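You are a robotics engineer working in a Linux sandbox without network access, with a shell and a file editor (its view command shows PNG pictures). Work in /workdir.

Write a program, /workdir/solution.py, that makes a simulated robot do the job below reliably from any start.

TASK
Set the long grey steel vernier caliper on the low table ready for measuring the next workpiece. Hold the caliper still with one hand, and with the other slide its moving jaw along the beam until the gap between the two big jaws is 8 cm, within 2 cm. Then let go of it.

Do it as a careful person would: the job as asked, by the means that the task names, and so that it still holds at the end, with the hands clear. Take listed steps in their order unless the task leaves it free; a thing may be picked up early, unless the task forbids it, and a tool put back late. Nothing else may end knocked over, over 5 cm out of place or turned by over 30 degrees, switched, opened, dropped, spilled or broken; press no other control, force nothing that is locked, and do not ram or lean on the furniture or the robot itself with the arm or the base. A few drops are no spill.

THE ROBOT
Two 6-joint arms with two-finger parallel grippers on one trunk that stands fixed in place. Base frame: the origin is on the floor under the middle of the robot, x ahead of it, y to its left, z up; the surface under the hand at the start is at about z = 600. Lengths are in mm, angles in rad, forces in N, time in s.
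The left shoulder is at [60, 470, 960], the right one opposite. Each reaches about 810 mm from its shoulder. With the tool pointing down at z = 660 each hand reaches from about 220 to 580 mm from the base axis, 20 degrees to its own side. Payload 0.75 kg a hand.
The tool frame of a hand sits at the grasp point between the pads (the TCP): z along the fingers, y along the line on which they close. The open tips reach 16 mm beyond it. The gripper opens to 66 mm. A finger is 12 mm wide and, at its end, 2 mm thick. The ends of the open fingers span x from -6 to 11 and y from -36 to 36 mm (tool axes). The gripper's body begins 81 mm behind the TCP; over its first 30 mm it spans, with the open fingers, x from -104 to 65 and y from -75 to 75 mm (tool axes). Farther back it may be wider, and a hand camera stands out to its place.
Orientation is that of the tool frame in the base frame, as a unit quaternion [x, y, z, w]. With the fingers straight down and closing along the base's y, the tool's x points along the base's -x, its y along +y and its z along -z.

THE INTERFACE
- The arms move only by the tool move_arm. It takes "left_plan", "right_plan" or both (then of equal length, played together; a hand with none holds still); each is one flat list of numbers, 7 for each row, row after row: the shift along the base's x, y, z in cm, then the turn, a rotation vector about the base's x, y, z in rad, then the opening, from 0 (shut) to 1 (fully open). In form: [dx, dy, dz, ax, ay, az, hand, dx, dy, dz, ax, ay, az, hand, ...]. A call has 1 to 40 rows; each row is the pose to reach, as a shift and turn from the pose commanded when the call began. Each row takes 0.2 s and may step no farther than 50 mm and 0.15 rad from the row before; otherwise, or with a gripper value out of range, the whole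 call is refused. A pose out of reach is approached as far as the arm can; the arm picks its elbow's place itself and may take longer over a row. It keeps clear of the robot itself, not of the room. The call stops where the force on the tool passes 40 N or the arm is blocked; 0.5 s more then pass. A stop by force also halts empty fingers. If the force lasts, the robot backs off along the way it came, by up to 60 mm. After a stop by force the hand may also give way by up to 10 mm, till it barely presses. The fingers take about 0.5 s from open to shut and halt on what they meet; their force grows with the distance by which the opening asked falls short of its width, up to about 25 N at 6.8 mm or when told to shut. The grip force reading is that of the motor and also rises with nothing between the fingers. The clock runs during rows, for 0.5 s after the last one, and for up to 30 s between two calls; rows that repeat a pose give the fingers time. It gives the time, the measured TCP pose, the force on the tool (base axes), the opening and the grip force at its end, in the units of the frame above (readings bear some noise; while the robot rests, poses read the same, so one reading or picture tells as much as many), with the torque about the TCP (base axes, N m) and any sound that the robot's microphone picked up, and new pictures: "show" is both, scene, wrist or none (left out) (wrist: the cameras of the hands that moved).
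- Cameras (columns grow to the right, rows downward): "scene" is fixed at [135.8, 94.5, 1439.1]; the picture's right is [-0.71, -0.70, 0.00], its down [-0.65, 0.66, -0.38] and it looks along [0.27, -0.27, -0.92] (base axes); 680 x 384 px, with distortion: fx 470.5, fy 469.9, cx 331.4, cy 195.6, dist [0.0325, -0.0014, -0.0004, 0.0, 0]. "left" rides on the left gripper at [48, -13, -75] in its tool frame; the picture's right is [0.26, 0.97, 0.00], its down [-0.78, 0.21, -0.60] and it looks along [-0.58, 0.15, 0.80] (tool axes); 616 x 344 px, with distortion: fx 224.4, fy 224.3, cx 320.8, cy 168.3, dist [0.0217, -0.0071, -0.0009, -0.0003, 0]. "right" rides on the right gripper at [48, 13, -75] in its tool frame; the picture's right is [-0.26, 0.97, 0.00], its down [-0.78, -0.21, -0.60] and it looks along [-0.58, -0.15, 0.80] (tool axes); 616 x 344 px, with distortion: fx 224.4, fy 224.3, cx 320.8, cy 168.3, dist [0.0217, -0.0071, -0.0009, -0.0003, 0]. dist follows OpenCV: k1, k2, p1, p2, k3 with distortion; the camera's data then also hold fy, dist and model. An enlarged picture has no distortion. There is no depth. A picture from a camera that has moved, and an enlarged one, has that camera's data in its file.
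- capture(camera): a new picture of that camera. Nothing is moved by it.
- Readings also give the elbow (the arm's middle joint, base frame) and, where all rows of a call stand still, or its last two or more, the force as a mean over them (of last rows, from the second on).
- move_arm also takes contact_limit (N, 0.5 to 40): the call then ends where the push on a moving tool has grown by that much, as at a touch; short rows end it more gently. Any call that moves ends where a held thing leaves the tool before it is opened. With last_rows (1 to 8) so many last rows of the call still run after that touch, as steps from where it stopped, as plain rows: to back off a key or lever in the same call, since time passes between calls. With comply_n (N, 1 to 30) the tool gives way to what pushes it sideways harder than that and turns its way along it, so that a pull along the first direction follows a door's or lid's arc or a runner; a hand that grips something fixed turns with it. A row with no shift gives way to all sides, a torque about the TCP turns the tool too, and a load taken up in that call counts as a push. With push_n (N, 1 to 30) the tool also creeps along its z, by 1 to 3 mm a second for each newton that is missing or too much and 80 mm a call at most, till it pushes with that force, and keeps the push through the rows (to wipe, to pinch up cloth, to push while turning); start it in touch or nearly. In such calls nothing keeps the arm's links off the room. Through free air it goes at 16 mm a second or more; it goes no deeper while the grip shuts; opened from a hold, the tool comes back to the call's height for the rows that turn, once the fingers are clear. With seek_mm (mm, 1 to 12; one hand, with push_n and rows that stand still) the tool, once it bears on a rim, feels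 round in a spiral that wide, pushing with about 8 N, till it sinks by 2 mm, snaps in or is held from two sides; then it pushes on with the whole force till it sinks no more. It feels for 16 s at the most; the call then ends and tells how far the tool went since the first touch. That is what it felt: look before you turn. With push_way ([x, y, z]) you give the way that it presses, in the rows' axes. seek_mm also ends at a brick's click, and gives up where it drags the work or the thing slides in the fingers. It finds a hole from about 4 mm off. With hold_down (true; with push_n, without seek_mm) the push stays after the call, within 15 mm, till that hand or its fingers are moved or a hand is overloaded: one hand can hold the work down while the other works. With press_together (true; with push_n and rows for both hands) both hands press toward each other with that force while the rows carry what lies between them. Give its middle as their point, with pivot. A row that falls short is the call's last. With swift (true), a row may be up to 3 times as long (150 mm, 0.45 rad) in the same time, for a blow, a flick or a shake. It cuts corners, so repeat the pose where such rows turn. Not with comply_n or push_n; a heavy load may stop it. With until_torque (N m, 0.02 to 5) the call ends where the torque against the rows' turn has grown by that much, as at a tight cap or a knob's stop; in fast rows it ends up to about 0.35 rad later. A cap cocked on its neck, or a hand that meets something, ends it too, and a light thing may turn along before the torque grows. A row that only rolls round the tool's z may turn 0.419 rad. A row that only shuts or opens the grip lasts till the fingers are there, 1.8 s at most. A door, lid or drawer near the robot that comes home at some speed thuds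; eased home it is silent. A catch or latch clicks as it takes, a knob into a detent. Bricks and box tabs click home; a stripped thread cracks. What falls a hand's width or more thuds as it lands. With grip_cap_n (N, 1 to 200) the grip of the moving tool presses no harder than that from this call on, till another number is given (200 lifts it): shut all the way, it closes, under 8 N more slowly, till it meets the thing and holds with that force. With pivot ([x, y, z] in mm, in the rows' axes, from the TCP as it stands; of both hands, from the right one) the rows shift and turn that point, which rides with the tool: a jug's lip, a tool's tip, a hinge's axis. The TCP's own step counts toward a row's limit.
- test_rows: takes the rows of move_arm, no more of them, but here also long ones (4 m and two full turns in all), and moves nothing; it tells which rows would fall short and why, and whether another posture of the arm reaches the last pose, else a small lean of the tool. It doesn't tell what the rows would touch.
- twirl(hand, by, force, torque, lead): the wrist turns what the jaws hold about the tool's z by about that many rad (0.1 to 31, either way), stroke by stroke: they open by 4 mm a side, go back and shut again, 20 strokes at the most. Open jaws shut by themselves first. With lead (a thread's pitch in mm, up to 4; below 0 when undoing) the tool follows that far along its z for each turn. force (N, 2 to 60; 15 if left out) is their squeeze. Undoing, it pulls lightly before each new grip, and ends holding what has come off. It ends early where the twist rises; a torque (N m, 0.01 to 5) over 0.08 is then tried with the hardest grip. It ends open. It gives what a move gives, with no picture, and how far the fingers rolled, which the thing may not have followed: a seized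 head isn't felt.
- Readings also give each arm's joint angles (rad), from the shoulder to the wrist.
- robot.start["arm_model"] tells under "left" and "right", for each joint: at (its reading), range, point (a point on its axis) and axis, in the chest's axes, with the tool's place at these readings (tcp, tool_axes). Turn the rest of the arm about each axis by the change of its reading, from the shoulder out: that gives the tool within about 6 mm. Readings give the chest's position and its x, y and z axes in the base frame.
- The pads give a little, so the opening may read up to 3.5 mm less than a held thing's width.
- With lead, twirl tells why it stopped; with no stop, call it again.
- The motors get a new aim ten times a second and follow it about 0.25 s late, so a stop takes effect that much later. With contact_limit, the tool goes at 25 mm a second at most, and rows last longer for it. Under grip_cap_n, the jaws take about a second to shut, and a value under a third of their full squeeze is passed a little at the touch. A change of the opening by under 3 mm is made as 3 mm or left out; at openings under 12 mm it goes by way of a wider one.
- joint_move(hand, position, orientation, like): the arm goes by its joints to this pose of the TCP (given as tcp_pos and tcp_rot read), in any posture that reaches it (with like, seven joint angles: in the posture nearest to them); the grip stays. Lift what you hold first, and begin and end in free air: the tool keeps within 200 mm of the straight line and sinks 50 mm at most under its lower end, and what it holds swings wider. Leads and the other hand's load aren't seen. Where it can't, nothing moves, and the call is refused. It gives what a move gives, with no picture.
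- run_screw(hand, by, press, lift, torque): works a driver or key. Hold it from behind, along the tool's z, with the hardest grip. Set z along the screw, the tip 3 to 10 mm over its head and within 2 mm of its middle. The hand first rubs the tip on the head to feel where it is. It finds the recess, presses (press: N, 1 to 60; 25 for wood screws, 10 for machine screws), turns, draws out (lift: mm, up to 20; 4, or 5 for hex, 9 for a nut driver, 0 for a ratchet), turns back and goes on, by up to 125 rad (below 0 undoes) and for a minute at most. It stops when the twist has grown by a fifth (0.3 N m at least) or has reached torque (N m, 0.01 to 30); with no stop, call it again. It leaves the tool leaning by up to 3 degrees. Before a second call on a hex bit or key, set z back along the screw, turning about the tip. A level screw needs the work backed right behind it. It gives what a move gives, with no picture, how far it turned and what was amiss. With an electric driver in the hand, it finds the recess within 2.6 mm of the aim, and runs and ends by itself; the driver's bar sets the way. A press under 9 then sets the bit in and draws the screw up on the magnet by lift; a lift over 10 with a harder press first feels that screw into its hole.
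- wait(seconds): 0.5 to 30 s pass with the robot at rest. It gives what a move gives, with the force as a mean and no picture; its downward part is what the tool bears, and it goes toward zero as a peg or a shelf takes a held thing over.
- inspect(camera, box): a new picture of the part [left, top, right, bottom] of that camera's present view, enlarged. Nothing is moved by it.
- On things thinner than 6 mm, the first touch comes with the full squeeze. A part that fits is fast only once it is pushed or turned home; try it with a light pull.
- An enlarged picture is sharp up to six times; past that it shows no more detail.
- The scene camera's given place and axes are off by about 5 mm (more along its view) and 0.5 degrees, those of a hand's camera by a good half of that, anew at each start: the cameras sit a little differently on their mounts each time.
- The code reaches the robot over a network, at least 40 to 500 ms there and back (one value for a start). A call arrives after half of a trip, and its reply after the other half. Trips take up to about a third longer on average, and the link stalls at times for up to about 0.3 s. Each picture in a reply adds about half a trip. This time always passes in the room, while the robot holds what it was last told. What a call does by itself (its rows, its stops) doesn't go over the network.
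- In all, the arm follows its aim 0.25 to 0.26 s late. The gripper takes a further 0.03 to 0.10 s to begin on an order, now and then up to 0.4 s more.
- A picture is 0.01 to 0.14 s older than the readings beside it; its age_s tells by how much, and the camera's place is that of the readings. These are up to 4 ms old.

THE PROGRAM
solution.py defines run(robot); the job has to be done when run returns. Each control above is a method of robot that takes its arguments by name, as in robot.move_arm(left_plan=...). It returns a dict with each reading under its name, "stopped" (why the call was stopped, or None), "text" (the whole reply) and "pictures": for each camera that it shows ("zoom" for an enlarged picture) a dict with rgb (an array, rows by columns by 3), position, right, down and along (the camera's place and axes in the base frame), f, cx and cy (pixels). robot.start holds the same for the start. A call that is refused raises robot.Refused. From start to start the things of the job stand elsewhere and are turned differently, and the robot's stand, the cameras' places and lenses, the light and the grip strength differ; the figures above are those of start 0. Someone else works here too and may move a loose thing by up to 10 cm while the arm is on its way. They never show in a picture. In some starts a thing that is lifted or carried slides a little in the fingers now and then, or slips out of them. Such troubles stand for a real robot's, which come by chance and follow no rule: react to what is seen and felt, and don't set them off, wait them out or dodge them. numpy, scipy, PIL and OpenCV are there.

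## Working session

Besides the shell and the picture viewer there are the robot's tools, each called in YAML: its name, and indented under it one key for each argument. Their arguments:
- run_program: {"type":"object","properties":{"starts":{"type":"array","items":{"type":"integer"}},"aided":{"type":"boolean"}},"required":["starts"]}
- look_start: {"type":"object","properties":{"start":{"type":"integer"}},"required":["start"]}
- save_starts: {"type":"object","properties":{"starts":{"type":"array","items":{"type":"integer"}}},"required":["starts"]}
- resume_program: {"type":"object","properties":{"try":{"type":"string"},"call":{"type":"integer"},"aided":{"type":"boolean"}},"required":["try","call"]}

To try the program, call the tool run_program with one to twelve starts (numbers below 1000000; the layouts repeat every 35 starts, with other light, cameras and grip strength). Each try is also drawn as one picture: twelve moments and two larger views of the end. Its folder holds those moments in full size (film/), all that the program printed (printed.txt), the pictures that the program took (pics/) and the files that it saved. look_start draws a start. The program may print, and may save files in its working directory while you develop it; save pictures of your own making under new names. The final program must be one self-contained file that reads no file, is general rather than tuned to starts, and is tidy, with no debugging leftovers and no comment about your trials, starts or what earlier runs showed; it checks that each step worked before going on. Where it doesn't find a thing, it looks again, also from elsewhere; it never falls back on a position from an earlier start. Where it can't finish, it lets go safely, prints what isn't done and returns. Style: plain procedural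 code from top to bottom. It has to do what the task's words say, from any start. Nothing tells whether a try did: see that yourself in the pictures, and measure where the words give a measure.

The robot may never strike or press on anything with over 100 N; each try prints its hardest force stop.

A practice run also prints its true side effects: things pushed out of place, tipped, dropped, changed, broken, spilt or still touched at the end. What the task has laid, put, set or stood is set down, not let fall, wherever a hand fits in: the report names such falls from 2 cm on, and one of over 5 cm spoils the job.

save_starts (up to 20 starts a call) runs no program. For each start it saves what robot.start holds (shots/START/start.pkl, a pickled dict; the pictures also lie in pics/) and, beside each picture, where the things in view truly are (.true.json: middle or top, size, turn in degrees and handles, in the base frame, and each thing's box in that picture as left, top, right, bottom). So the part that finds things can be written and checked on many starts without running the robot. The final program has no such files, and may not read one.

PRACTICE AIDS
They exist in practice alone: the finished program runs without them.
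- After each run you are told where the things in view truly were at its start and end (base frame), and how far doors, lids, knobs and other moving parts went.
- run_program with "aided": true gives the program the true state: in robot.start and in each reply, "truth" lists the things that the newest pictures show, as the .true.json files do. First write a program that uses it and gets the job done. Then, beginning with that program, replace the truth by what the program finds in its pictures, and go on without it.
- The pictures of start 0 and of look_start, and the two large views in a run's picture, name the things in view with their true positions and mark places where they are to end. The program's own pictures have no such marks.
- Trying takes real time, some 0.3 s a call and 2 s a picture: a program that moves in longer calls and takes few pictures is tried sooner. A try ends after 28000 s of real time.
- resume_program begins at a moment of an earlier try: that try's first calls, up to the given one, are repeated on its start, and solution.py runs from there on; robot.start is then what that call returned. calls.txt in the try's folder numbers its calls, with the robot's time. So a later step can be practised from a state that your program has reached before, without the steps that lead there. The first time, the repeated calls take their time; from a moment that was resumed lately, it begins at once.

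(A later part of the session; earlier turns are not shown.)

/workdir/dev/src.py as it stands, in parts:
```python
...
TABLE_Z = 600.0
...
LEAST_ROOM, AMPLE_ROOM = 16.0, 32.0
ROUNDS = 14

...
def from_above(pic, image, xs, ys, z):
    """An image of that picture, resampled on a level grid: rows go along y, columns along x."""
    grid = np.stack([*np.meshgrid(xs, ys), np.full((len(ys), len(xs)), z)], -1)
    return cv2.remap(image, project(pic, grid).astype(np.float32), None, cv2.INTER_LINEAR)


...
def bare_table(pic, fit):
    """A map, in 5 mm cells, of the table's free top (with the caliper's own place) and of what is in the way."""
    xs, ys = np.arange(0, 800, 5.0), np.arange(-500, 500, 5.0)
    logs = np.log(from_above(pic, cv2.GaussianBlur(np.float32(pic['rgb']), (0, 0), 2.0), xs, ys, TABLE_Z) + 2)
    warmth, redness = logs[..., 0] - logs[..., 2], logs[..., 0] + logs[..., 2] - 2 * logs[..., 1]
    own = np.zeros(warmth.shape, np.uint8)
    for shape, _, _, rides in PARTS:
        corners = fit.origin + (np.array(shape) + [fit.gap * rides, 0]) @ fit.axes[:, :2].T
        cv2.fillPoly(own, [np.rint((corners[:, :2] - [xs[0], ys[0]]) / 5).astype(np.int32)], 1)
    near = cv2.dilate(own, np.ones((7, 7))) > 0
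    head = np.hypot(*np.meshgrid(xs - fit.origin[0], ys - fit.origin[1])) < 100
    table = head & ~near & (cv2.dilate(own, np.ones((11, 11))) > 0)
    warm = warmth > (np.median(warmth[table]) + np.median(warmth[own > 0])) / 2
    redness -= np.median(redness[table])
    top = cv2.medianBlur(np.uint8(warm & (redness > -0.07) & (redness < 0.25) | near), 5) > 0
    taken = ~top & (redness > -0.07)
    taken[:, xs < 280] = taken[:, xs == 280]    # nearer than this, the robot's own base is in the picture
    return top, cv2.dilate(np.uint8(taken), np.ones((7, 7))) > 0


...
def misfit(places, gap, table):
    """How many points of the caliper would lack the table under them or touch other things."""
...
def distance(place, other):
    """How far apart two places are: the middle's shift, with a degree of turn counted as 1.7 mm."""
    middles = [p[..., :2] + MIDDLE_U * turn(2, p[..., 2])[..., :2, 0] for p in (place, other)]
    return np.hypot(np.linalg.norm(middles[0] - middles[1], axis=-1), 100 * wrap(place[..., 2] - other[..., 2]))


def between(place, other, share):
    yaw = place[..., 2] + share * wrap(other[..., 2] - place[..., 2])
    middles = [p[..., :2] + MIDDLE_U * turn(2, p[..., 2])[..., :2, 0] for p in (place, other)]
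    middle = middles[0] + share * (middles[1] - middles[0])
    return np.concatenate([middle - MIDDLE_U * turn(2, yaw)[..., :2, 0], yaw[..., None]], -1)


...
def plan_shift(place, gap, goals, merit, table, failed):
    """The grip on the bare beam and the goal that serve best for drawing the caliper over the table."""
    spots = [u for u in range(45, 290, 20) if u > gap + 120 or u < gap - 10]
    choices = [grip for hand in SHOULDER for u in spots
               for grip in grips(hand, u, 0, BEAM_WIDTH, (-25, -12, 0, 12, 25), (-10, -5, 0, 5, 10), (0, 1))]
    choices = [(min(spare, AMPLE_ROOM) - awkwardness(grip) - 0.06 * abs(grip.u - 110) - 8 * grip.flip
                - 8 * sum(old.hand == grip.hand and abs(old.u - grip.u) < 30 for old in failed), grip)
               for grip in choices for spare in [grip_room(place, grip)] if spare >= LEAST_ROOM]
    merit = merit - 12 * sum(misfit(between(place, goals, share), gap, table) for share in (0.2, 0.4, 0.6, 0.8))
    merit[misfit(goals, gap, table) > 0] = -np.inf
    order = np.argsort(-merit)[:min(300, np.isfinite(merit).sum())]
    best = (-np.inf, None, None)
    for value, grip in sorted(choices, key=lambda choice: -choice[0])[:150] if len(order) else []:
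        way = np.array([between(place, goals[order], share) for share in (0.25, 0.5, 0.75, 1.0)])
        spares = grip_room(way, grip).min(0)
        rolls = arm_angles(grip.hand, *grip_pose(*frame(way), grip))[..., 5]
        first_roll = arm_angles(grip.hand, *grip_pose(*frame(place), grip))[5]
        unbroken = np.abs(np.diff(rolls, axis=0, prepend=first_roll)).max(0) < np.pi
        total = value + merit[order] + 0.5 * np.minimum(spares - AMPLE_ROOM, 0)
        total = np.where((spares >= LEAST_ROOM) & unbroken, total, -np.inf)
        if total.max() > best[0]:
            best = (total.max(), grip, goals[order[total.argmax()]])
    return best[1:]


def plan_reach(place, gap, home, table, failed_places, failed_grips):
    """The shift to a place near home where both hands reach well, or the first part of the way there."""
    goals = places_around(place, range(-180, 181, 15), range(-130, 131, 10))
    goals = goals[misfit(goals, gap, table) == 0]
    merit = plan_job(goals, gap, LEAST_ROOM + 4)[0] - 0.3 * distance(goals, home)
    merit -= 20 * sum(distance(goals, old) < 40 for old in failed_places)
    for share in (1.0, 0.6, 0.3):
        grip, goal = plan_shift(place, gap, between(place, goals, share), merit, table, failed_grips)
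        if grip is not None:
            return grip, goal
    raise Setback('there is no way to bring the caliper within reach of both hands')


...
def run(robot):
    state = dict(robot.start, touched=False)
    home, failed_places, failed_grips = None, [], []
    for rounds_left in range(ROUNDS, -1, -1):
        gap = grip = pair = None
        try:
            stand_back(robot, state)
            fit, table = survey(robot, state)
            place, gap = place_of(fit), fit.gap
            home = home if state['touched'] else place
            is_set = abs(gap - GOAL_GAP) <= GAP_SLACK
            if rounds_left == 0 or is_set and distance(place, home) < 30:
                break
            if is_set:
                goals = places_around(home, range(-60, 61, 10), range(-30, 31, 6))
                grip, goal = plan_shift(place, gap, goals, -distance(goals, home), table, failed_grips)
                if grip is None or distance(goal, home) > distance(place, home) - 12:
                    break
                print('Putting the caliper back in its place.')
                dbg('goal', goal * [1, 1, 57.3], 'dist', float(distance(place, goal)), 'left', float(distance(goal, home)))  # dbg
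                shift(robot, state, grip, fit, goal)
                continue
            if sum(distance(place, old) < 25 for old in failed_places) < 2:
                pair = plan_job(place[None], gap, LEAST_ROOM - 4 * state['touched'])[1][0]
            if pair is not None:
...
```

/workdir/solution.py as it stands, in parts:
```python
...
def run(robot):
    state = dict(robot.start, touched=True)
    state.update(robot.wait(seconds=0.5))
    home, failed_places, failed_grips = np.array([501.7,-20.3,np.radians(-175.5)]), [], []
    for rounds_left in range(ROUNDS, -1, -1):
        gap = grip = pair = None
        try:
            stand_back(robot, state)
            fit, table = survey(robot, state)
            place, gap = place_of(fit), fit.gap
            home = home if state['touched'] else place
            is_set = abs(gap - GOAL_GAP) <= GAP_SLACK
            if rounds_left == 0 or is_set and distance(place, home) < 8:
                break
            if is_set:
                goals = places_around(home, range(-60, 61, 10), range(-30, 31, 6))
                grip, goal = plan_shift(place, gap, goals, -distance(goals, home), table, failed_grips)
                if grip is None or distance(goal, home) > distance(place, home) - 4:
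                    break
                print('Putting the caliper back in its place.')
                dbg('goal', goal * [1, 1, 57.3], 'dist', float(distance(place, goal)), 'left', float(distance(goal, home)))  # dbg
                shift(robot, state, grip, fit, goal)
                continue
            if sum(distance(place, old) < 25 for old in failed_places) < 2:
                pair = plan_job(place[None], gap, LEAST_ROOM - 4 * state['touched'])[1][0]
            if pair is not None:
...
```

View /workdir/dev/a.png

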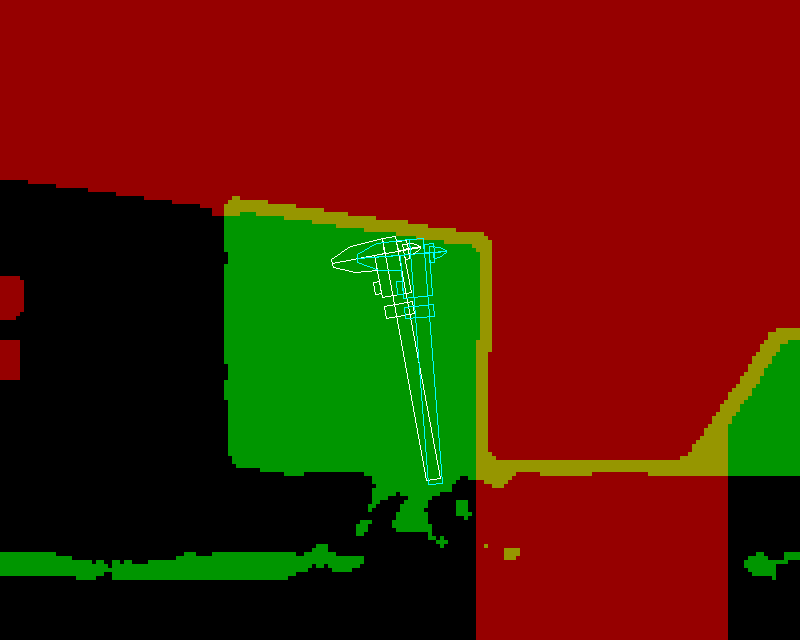

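```bash
cd /workdir; python3 - <<'E'
s=open('dev/src.py').read()
def rep(a,b):
    global s
    assert s.count(a)==1,(s.count(a),a)
    s=s.replace(a,b)
rep("    taken = ~top & (redness > -0.07)\n","    taken = ~top & (redness > -0.07) & (cv2.erode(from_above(pic, pic['clear'], xs, ys, TABLE_Z), np.ones((3, 3))) > 0)\n")
rep("    merit[misfit(goals, gap, table) > 0] = -np.inf\n","")
rep("grip, goal = plan_shift(place, gap, goals, -distance(goals, home), table, failed_grips)","goals = goals[misfit(goals, gap, table) <= misfit(home, gap, table)]\n                grip, goal = plan_shift(place, gap, goals, -distance(goals, home), table, failed_grips)")
rep("""    for share in (1.0, 0.6, 0.3):
        grip, goal = plan_shift(place, gap, between(place, goals, share), merit, table, failed_grips)
""","""    for share in (1.0, 0.6, 0.3):
        stops = between(place, goals, share)
        safe = misfit(stops, gap, table) == 0
        grip, goal = plan_shift(place, gap, stops[safe], merit[safe], table, failed_grips)
""")
open('dev/src.py','w').write(s)
s=s.replace("state = dict(robot.start, touched=False)","state = dict(robot.start, touched=True)\n    state.update(robot.wait(seconds=0.5))")
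s=s.replace("home, failed_places, failed_grips = None, [], []","home, failed_places, failed_grips = np.array([501.7,-20.3,np.radians(-175.5)]), [], []")
s=s.replace("distance(place, home) < 30","distance(place, home) < 8").replace("distance(place, home) - 12","distance(place, home) - 4")
open('solution.py','w').write(s)
E
```

```text
(no output)
```

resume_program:
  try: "009_start11"
  call: 162
  aided: true

```text
start 11: the program ran to its end; ended at 414 s after 29 calls; force stops 0; side effects: none; picture: runs/011_start11/film.png
truly, at the start (base frame, mm): long vernier caliper middle [291.0, 38.0, 604.0], turned 169.0 degrees; long vernier caliper slider middle [393.0, 16.0, 603.0], slid to 2.0 (shut 0.0, open 200.0); long vernier caliper lock screw middle [378.0, -21.0, 605.0], turned to 0.0 degrees (shut 0.0, open 90.0); dark steel plate middle [545.0, -313.0, 603.0], turned 90.0 degrees; pipe wrench middle [780.0, 105.0, 615.0], turned 176.0 degrees
truly, at the end (base frame, mm): long vernier caliper middle [333.0, -14.0, 604.0], turned -175.0 degrees; long vernier caliper slider middle [362.0, -13.0, 603.0], slid to 78.3 (shut 0.0, open 200.0); dark steel plate middle [545.0, -313.0, 603.0], turned 90.0 degrees; long vernier caliper lock screw middle [357.0, -53.0, 605.0], turned to 0.0 degrees (shut 0.0, open 90.0)
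truly, parts that move: long vernier caliper slider slides from 0 (shut) to 200 (open) mm: 2 at the start, 2 to 78.5 on the way, 78.3 at the end; long vernier caliper lock screw turns from 0 (shut) to 90 (open) degrees: 0 at the start, 0 to 0 on the way, 0 at the end
Putting the caliper back in its place.
Done: the gap is 78 mm and the hands are clear.
```

```bash
cd /workdir; cat > dev/mkexp.py <<'E'
import sys
x,y,yaw=map(float,sys.argv[1:4])
s=open('/workdir/dev/src.py').read()
s=s.replace("state = dict(robot.start, touched=False)","state = dict(robot.start, touched=True)\n    state.update(robot.wait(seconds=0.5))")
s=s.replace("home, failed_places, failed_grips = None, [], []","home, failed_places, failed_grips = np.array([%f,%f,np.radians(%f)]), [], []"%(x,y,yaw))
s=s.replace("distance(place, home) < 30","distance(place, home) < 8").replace("distance(place, home) - 12","distance(place, home) - 4")
s=s.replace("ROUNDS = 14","ROUNDS = 2")
open('/workdir/solution.py','w').write(s)
E
python3 dev/mkexp.py 518 -20 185
```

```text
(no output)
```

resume_program:
  try: "009_start11"
  call: 162
  aided: true

```text
start 11: the program ran to its end; ended at 414 s after 29 calls; force stops 0; side effects: none; picture: runs/012_start11/film.png
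truly, at the start (base frame, mm): long vernier caliper middle [291.0, 38.0, 604.0], turned 169.0 degrees; long vernier caliper slider middle [393.0, 16.0, 603.0], slid to 2.0 (shut 0.0, open 200.0); long vernier caliper lock screw middle [378.0, -21.0, 605.0], turned to 0.0 degrees (shut 0.0, open 90.0); dark steel plate middle [545.0, -313.0, 603.0], turned 90.0 degrees; pipe wrench middle [780.0, 105.0, 615.0], turned 176.0 degrees
truly, at the end (base frame, mm): long vernier caliper middle [353.0, -15.0, 604.0], turned -175.0 degrees; long vernier caliper slider middle [381.0, -15.0, 603.0], slid to 78.9 (shut 0.0, open 200.0); dark steel plate middle [545.0, -313.0, 603.0], turned 90.0 degrees; long vernier caliper lock screw middle [376.0, -54.0, 605.0], turned to 0.0 degrees (shut 0.0, open 90.0)
truly, parts that move: long vernier caliper slider slides from 0 (shut) to 200 (open) mm: 2 at the start, 2 to 78.9 on the way, 78.9 at the end; long vernier caliper lock screw turns from 0 (shut) to 90 (open) degrees: 0 at the start, 0 to 0 on the way, 0 at the end
Putting the caliper back in its place.
Done: the gap is 79 mm and the hands are clear.
```

```bash
cd /workdir; python3 dev/mkexp.py 502 20 185
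```

```text
(no output)
```

resume_program:
  try: "009_start11"
  call: 162
  aided: true

```text
start 11: the program ran to its end; ended at 415 s after 28 calls; force stops 0; side effects: none; picture: runs/013_start11/film.png
truly, at the start (base frame, mm): long vernier caliper middle [291.0, 38.0, 604.0], turned 169.0 degrees; long vernier caliper slider middle [393.0, 16.0, 603.0], slid to 2.0 (shut 0.0, open 200.0); long vernier caliper lock screw middle [378.0, -21.0, 605.0], turned to 0.0 degrees (shut 0.0, open 90.0); dark steel plate middle [545.0, -313.0, 603.0], turned 90.0 degrees; pipe wrench middle [780.0, 105.0, 615.0], turned 176.0 degrees
truly, at the end (base frame, mm): long vernier caliper middle [338.0, 28.0, 603.0], turned -175.0 degrees; long vernier caliper slider middle [367.0, 29.0, 603.0], slid to 78.5 (shut 0.0, open 200.0); dark steel plate middle [545.0, -313.0, 603.0], turned 90.0 degrees; long vernier caliper lock screw middle [362.0, -11.0, 604.0], turned to 0.0 degrees (shut 0.0, open 90.0)
truly, parts that move: long vernier caliper slider slides from 0 (shut) to 200 (open) mm: 2 at the start, 2 to 78.5 on the way, 78.5 at the end; long vernier caliper lock screw turns from 0 (shut) to 90 (open) degrees: 0 at the start, 0 to 0 on the way, 0 at the end
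Putting the caliper back in its place.
Done: the gap is 78 mm and the hands are clear.
```

```bash
cd /workdir; python3 dev/mkexp.py 465 -20 185
```

```text
(no output)
```

resume_program:
  try: "009_start11"
  call: 162
  aided: true

```text
start 11: the program ran to its end; ended at 416 s after 30 calls; force stops 0; side effects: caliper was pushed out of place; picture: runs/014_start11/film.png
truly, at the start (base frame, mm): long vernier caliper middle [291.0, 38.0, 604.0], turned 169.0 degrees; long vernier caliper slider middle [393.0, 16.0, 603.0], slid to 2.0 (shut 0.0, open 200.0); long vernier caliper lock screw middle [378.0, -21.0, 605.0], turned to 0.0 degrees (shut 0.0, open 90.0); dark steel plate middle [545.0, -313.0, 603.0], turned 90.0 degrees; pipe wrench middle [780.0, 105.0, 615.0], turned 176.0 degrees
truly, at the end (base frame, mm): long vernier caliper middle [297.0, -14.0, 604.0], turned -175.0 degrees; long vernier caliper slider middle [330.0, -13.0, 603.0], slid to 74.3 (shut 0.0, open 200.0); dark steel plate middle [545.0, -313.0, 603.0], turned 90.0 degrees; long vernier caliper lock screw middle [325.0, -53.0, 605.0], turned to 0.0 degrees (shut 0.0, open 90.0)
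truly, parts that move: long vernier caliper slider slides from 0 (shut) to 200 (open) mm: 2 at the start, 2 to 78.5 on the way, 74.3 at the end; long vernier caliper lock screw turns from 0 (shut) to 90 (open) degrees: 0 at the start, 0 to 0 on the way, 0 at the end
Putting the caliper back in its place.
Done: the gap is 74 mm and the hands are clear.
```

```bash
cd /workdir; tail -4 runs/008_start4/calls.txt; python3 dev/mkexp.py 400 -109 115
```

```text
49 77.1 s move_arm
50 78.7 s move_arm
51 78.8 s capture
52 80.8 s inspect
```

resume_program:
  try: "008_start4"
  call: 50
  aided: true

```text
start 4: the program ran to its end; ended at 165 s after 52 calls; force stops 0; side effects: none; picture: runs/015_start4/film.png
truly, at the start (base frame, mm): long vernier caliper middle [315.0, 42.0, 604.0], turned 115.0 degrees; long vernier caliper slider middle [358.0, -54.0, 603.0], slid to 2.0 (shut 0.0, open 200.0); dark steel plate middle [595.0, -363.0, 603.0], turned 90.0 degrees; pipe wrench middle [830.0, 55.0, 615.0], turned 176.0 degrees
truly, at the end (base frame, mm): long vernier caliper middle [357.0, 47.0, 604.0], turned 115.0 degrees; long vernier caliper slider middle [366.0, 24.0, 603.0], slid to 82.4 (shut 0.0, open 200.0); dark steel plate middle [595.0, -363.0, 603.0], turned 90.0 degrees; long vernier caliper lock screw middle [327.0, 15.0, 605.0], turned to 0.0 degrees (shut 0.0, open 90.0)
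truly, parts that move: long vernier caliper slider slides from 0 (shut) to 200 (open) mm: 2 at the start, 2 to 83.5 on the way, 82.4 at the end; long vernier caliper lock screw turns from 0 (shut) to 90 (open) degrees: 0 at the start, 0 to 0 on the way, 0 at the end
Putting the caliper back in its place.
Putting the caliper back in its place.
Done: the gap is 84 mm and the hands are clear.
```

```bash
cd /workdir; python3 dev/mkexp.py 425 -109 115
```

```text
(no output)
```

resume_program:
  try: "008_start4"
  call: 50
  aided: true

```text
start 4: the program ran to its end; ended at 127 s after 29 calls; force stops 0; side effects: caliper was pushed out of place; picture: runs/016_start4/film.png
truly, at the start (base frame, mm): long vernier caliper middle [315.0, 42.0, 604.0], turned 115.0 degrees; long vernier caliper slider middle [358.0, -54.0, 603.0], slid to 2.0 (shut 0.0, open 200.0); dark steel plate middle [595.0, -363.0, 603.0], turned 90.0 degrees; pipe wrench middle [830.0, 55.0, 615.0], turned 176.0 degrees
truly, at the end (base frame, mm): long vernier caliper middle [382.0, 43.0, 604.0], turned 115.0 degrees; long vernier caliper slider middle [392.0, 17.0, 604.0], slid to 78.9 (shut 0.0, open 200.0); dark steel plate middle [595.0, -363.0, 603.0], turned 90.0 degrees; long vernier caliper lock screw middle [353.0, 8.0, 605.0], turned to 0.0 degrees (shut 0.0, open 90.0)
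truly, parts that move: long vernier caliper slider slides from 0 (shut) to 200 (open) mm: 2 at the start, 2 to 78.9 on the way, 78.9 at the end; long vernier caliper lock screw turns from 0 (shut) to 90 (open) degrees: 0 at the start, 0 to 0 on the way, 0 at the end
Putting the caliper back in its place.
Done: the gap is 80 mm and the hands are clear.
```

```bash
cd /workdir; python3 dev/mkexp.py 360 -109 92
```

```text
(no output)
```

resume_program:
  try: "008_start4"
  call: 50
  aided: true

```text
start 4: the program ran to its end; ended at 128 s after 31 calls; force stops 0; side effects: none; picture: runs/017_start4/film.png
truly, at the start (base frame, mm): long vernier caliper middle [315.0, 42.0, 604.0], turned 115.0 degrees; long vernier caliper slider middle [358.0, -54.0, 603.0], slid to 2.0 (shut 0.0, open 200.0); dark steel plate middle [595.0, -363.0, 603.0], turned 90.0 degrees; pipe wrench middle [830.0, 55.0, 615.0], turned 176.0 degrees
truly, at the end (base frame, mm): long vernier caliper middle [384.0, 52.0, 604.0], turned 90.0 degrees; long vernier caliper slider middle [382.0, 24.0, 603.0], slid to 78.8 (shut 0.0, open 200.0); dark steel plate middle [595.0, -363.0, 603.0], turned 90.0 degrees; long vernier caliper lock screw middle [343.0, 32.0, 605.0], turned to 0.0 degrees (shut 0.0, open 90.0)
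truly, parts that move: long vernier caliper slider slides from 0 (shut) to 200 (open) mm: 2 at the start, 2 to 78.9 on the way, 78.8 at the end; long vernier caliper lock screw turns from 0 (shut) to 90 (open) degrees: 0 at the start, 0 to 0 on the way, 0 at the end
Putting the caliper back in its place.
Done: the gap is 80 mm and the hands are clear.
```

```bash
cd /workdir; python3 dev/mkexp.py 502 -20 194; sed -i 's/ROUNDS = 2/ROUNDS = 1/' solution.py
```

```text
(no output)
```

resume_program:
  try: "009_start11"
  call: 162
  aided: true

```text
start 11: the program ran to its end; ended at 415 s after 29 calls; force stops 0; side effects: caliper was pushed out of place; picture: runs/018_start11/film.png
truly, at the start (base frame, mm): long vernier caliper middle [291.0, 38.0, 604.0], turned 169.0 degrees; long vernier caliper slider middle [393.0, 16.0, 603.0], slid to 2.0 (shut 0.0, open 200.0); long vernier caliper lock screw middle [378.0, -21.0, 605.0], turned to 0.0 degrees (shut 0.0, open 90.0); dark steel plate middle [545.0, -313.0, 603.0], turned 90.0 degrees; pipe wrench middle [780.0, 105.0, 615.0], turned 176.0 degrees
truly, at the end (base frame, mm): long vernier caliper middle [336.0, -33.0, 604.0], turned -166.0 degrees; long vernier caliper slider middle [364.0, -27.0, 603.0], slid to 77.8 (shut 0.0, open 200.0); dark steel plate middle [545.0, -313.0, 603.0], turned 90.0 degrees; long vernier caliper lock screw middle [366.0, -67.0, 605.0], turned to 0.0 degrees (shut 0.0, open 90.0)
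truly, parts that move: long vernier caliper slider slides from 0 (shut) to 200 (open) mm: 2 at the start, 2 to 78.5 on the way, 77.8 at the end; long vernier caliper lock screw turns from 0 (shut) to 90 (open) degrees: 0 at the start, 0 to 0 on the way, 0 at the end
Putting the caliper back in its place.
Done: the gap is 78 mm and the hands are clear.
```

```bash
cd /workdir; python3 dev/mkexp.py 565 -10 185; sed -i 's/ROUNDS = 2/ROUNDS = 1/' solution.py
```

```text
(no output)
```

resume_program:
  try: "009_start11"
  call: 162
  aided: true

```text
start 11: the program ran to its end; ended at 417 s after 29 calls; force stops 0; side effects: caliper was pushed out of place; picture: runs/019_start11/film.png
truly, at the start (base frame, mm): long vernier caliper middle [291.0, 38.0, 604.0], turned 169.0 degrees; long vernier caliper slider middle [393.0, 16.0, 603.0], slid to 2.0 (shut 0.0, open 200.0); long vernier caliper lock screw middle [378.0, -21.0, 605.0], turned to 0.0 degrees (shut 0.0, open 90.0); dark steel plate middle [545.0, -313.0, 603.0], turned 90.0 degrees; pipe wrench middle [780.0, 105.0, 615.0], turned 176.0 degrees
truly, at the end (base frame, mm): long vernier caliper middle [352.0, 7.0, 604.0], turned -170.0 degrees; long vernier caliper slider middle [380.0, 10.0, 603.0], slid to 78.7 (shut 0.0, open 200.0); dark steel plate middle [545.0, -313.0, 603.0], turned 90.0 degrees; long vernier caliper lock screw middle [379.0, -30.0, 605.0], turned to 0.0 degrees (shut 0.0, open 90.0)
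truly, parts that move: long vernier caliper slider slides from 0 (shut) to 200 (open) mm: 2 at the start, 2 to 78.7 on the way, 78.7 at the end; long vernier caliper lock screw turns from 0 (shut) to 90 (open) degrees: 0 at the start, 0 to 0 on the way, 0 at the end
Putting the caliper back in its place.
Setback: a move was stopped: stopped in row 5 (right hand): the held thing left the tool; the commanded pose is now the measured one.
Done: the gap is 78 mm and the hands are clear.
```

```bash
cd /workdir; printf 'def run(robot):\n    robot.wait(seconds=0.5)\n' > solution.py; grep -n -B1 -A1 inspect runs/008_start5/calls.txt | grep inspect
```

```text
3:3 7.0 s inspect
8:8 24.1 s inspect
35:35 66.0 s inspect
84:84 144.9 s inspect
104:104 176.8 s inspect
124:124 208.3 s inspect
144:144 239.8 s inspect
164:164 271.9 s inspect
188:188 308.8 s inspect
```

resume_program:
  try: "008_start5"
  call: 84
  aided: true

```text
start 5: the program ran to its end; ended at 146 s after 1 calls; force stops 0; side effects: none; picture: runs/020_start5/film.png
truly, at the start (base frame, mm): long vernier caliper middle [392.0, 26.0, 604.0], turned 88.0 degrees; long vernier caliper slider middle [387.0, -79.0, 603.0], slid to 2.0 (shut 0.0, open 200.0); dark steel plate middle [595.0, -413.0, 603.0], turned 90.0 degrees; long vernier caliper lock screw middle [348.0, -70.0, 605.0], turned to 0.0 degrees (shut 0.0, open 90.0)
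truly, at the end (base frame, mm): long vernier caliper middle [307.0, -12.0, 604.0], turned 112.0 degrees; long vernier caliper slider middle [317.0, -39.0, 603.0], slid to 78.1 (shut 0.0, open 200.0); dark steel plate middle [595.0, -413.0, 603.0], turned 90.0 degrees; long vernier caliper lock screw middle [277.0, -47.0, 605.0], turned to 0.0 degrees (shut 0.0, open 90.0)
truly, parts that move: long vernier caliper slider slides from 0 (shut) to 200 (open) mm: 2 at the start, 1.8 to 78.1 on the way, 78.1 at the end; long vernier caliper lock screw turns from 0 (shut) to 90 (open) degrees: 0 at the start, 0 to 0 on the way, 0 at the end
```

resume_program:
  try: "008_start5"
  call: 164
  aided: true

```text
start 5: the program ran to its end; ended at 273 s after 1 calls; force stops 4, the hardest at 42 N; side effects: none; picture: runs/021_start5/film.png
truly, at the start (base frame, mm): long vernier caliper middle [392.0, 26.0, 604.0], turned 88.0 degrees; long vernier caliper slider middle [387.0, -79.0, 603.0], slid to 2.0 (shut 0.0, open 200.0); dark steel plate middle [595.0, -413.0, 603.0], turned 90.0 degrees; long vernier caliper lock screw middle [348.0, -70.0, 605.0], turned to 0.0 degrees (shut 0.0, open 90.0)
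truly, at the end (base frame, mm): long vernier caliper middle [287.0, -15.0, 604.0], turned 110.0 degrees; long vernier caliper slider middle [295.0, -43.0, 603.0], slid to 78.1 (shut 0.0, open 200.0); dark steel plate middle [595.0, -413.0, 603.0], turned 90.0 degrees; long vernier caliper lock screw middle [256.0, -49.0, 605.0], turned to 0.0 degrees (shut 0.0, open 90.0)
truly, parts that move: long vernier caliper slider slides from 0 (shut) to 200 (open) mm: 2 at the start, 2 to 78.1 on the way, 78.1 at the end; long vernier caliper lock screw turns from 0 (shut) to 90 (open) degrees: 0 at the start, 0 to 0 on the way, 0 at the end
```

resume_program:
  try: "009_start11"
  call: 8
  aided: true

```text
start 11: the program ran to its end; ended at 32 s after 1 calls; force stops 0; side effects: none; picture: runs/022_start11/film.png
truly, at the start (base frame, mm): long vernier caliper middle [291.0, 38.0, 604.0], turned 169.0 degrees; long vernier caliper slider middle [393.0, 16.0, 603.0], slid to 2.0 (shut 0.0, open 200.0); long vernier caliper lock screw middle [378.0, -21.0, 605.0], turned to 0.0 degrees (shut 0.0, open 90.0); dark steel plate middle [545.0, -313.0, 603.0], turned 90.0 degrees; pipe wrench middle [780.0, 105.0, 615.0], turned 176.0 degrees
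truly, at the end (base frame, mm): long vernier caliper middle [335.0, -11.0, 604.0], turned -175.0 degrees; long vernier caliper slider middle [436.0, -4.0, 603.0], slid to 5.4 (shut 0.0, open 200.0); dark steel plate middle [545.0, -313.0, 603.0], turned 90.0 degrees; long vernier caliper lock screw middle [432.0, -44.0, 605.0], turned to 0.0 degrees (shut 0.0, open 90.0)
truly, parts that move: long vernier caliper slider slides from 0 (shut) to 200 (open) mm: 2 at the start, 2 to 5.4 on the way, 5.4 at the end; long vernier caliper lock screw turns from 0 (shut) to 90 (open) degrees: 0 at the start, 0 to 0 on the way, 0 at the end
```

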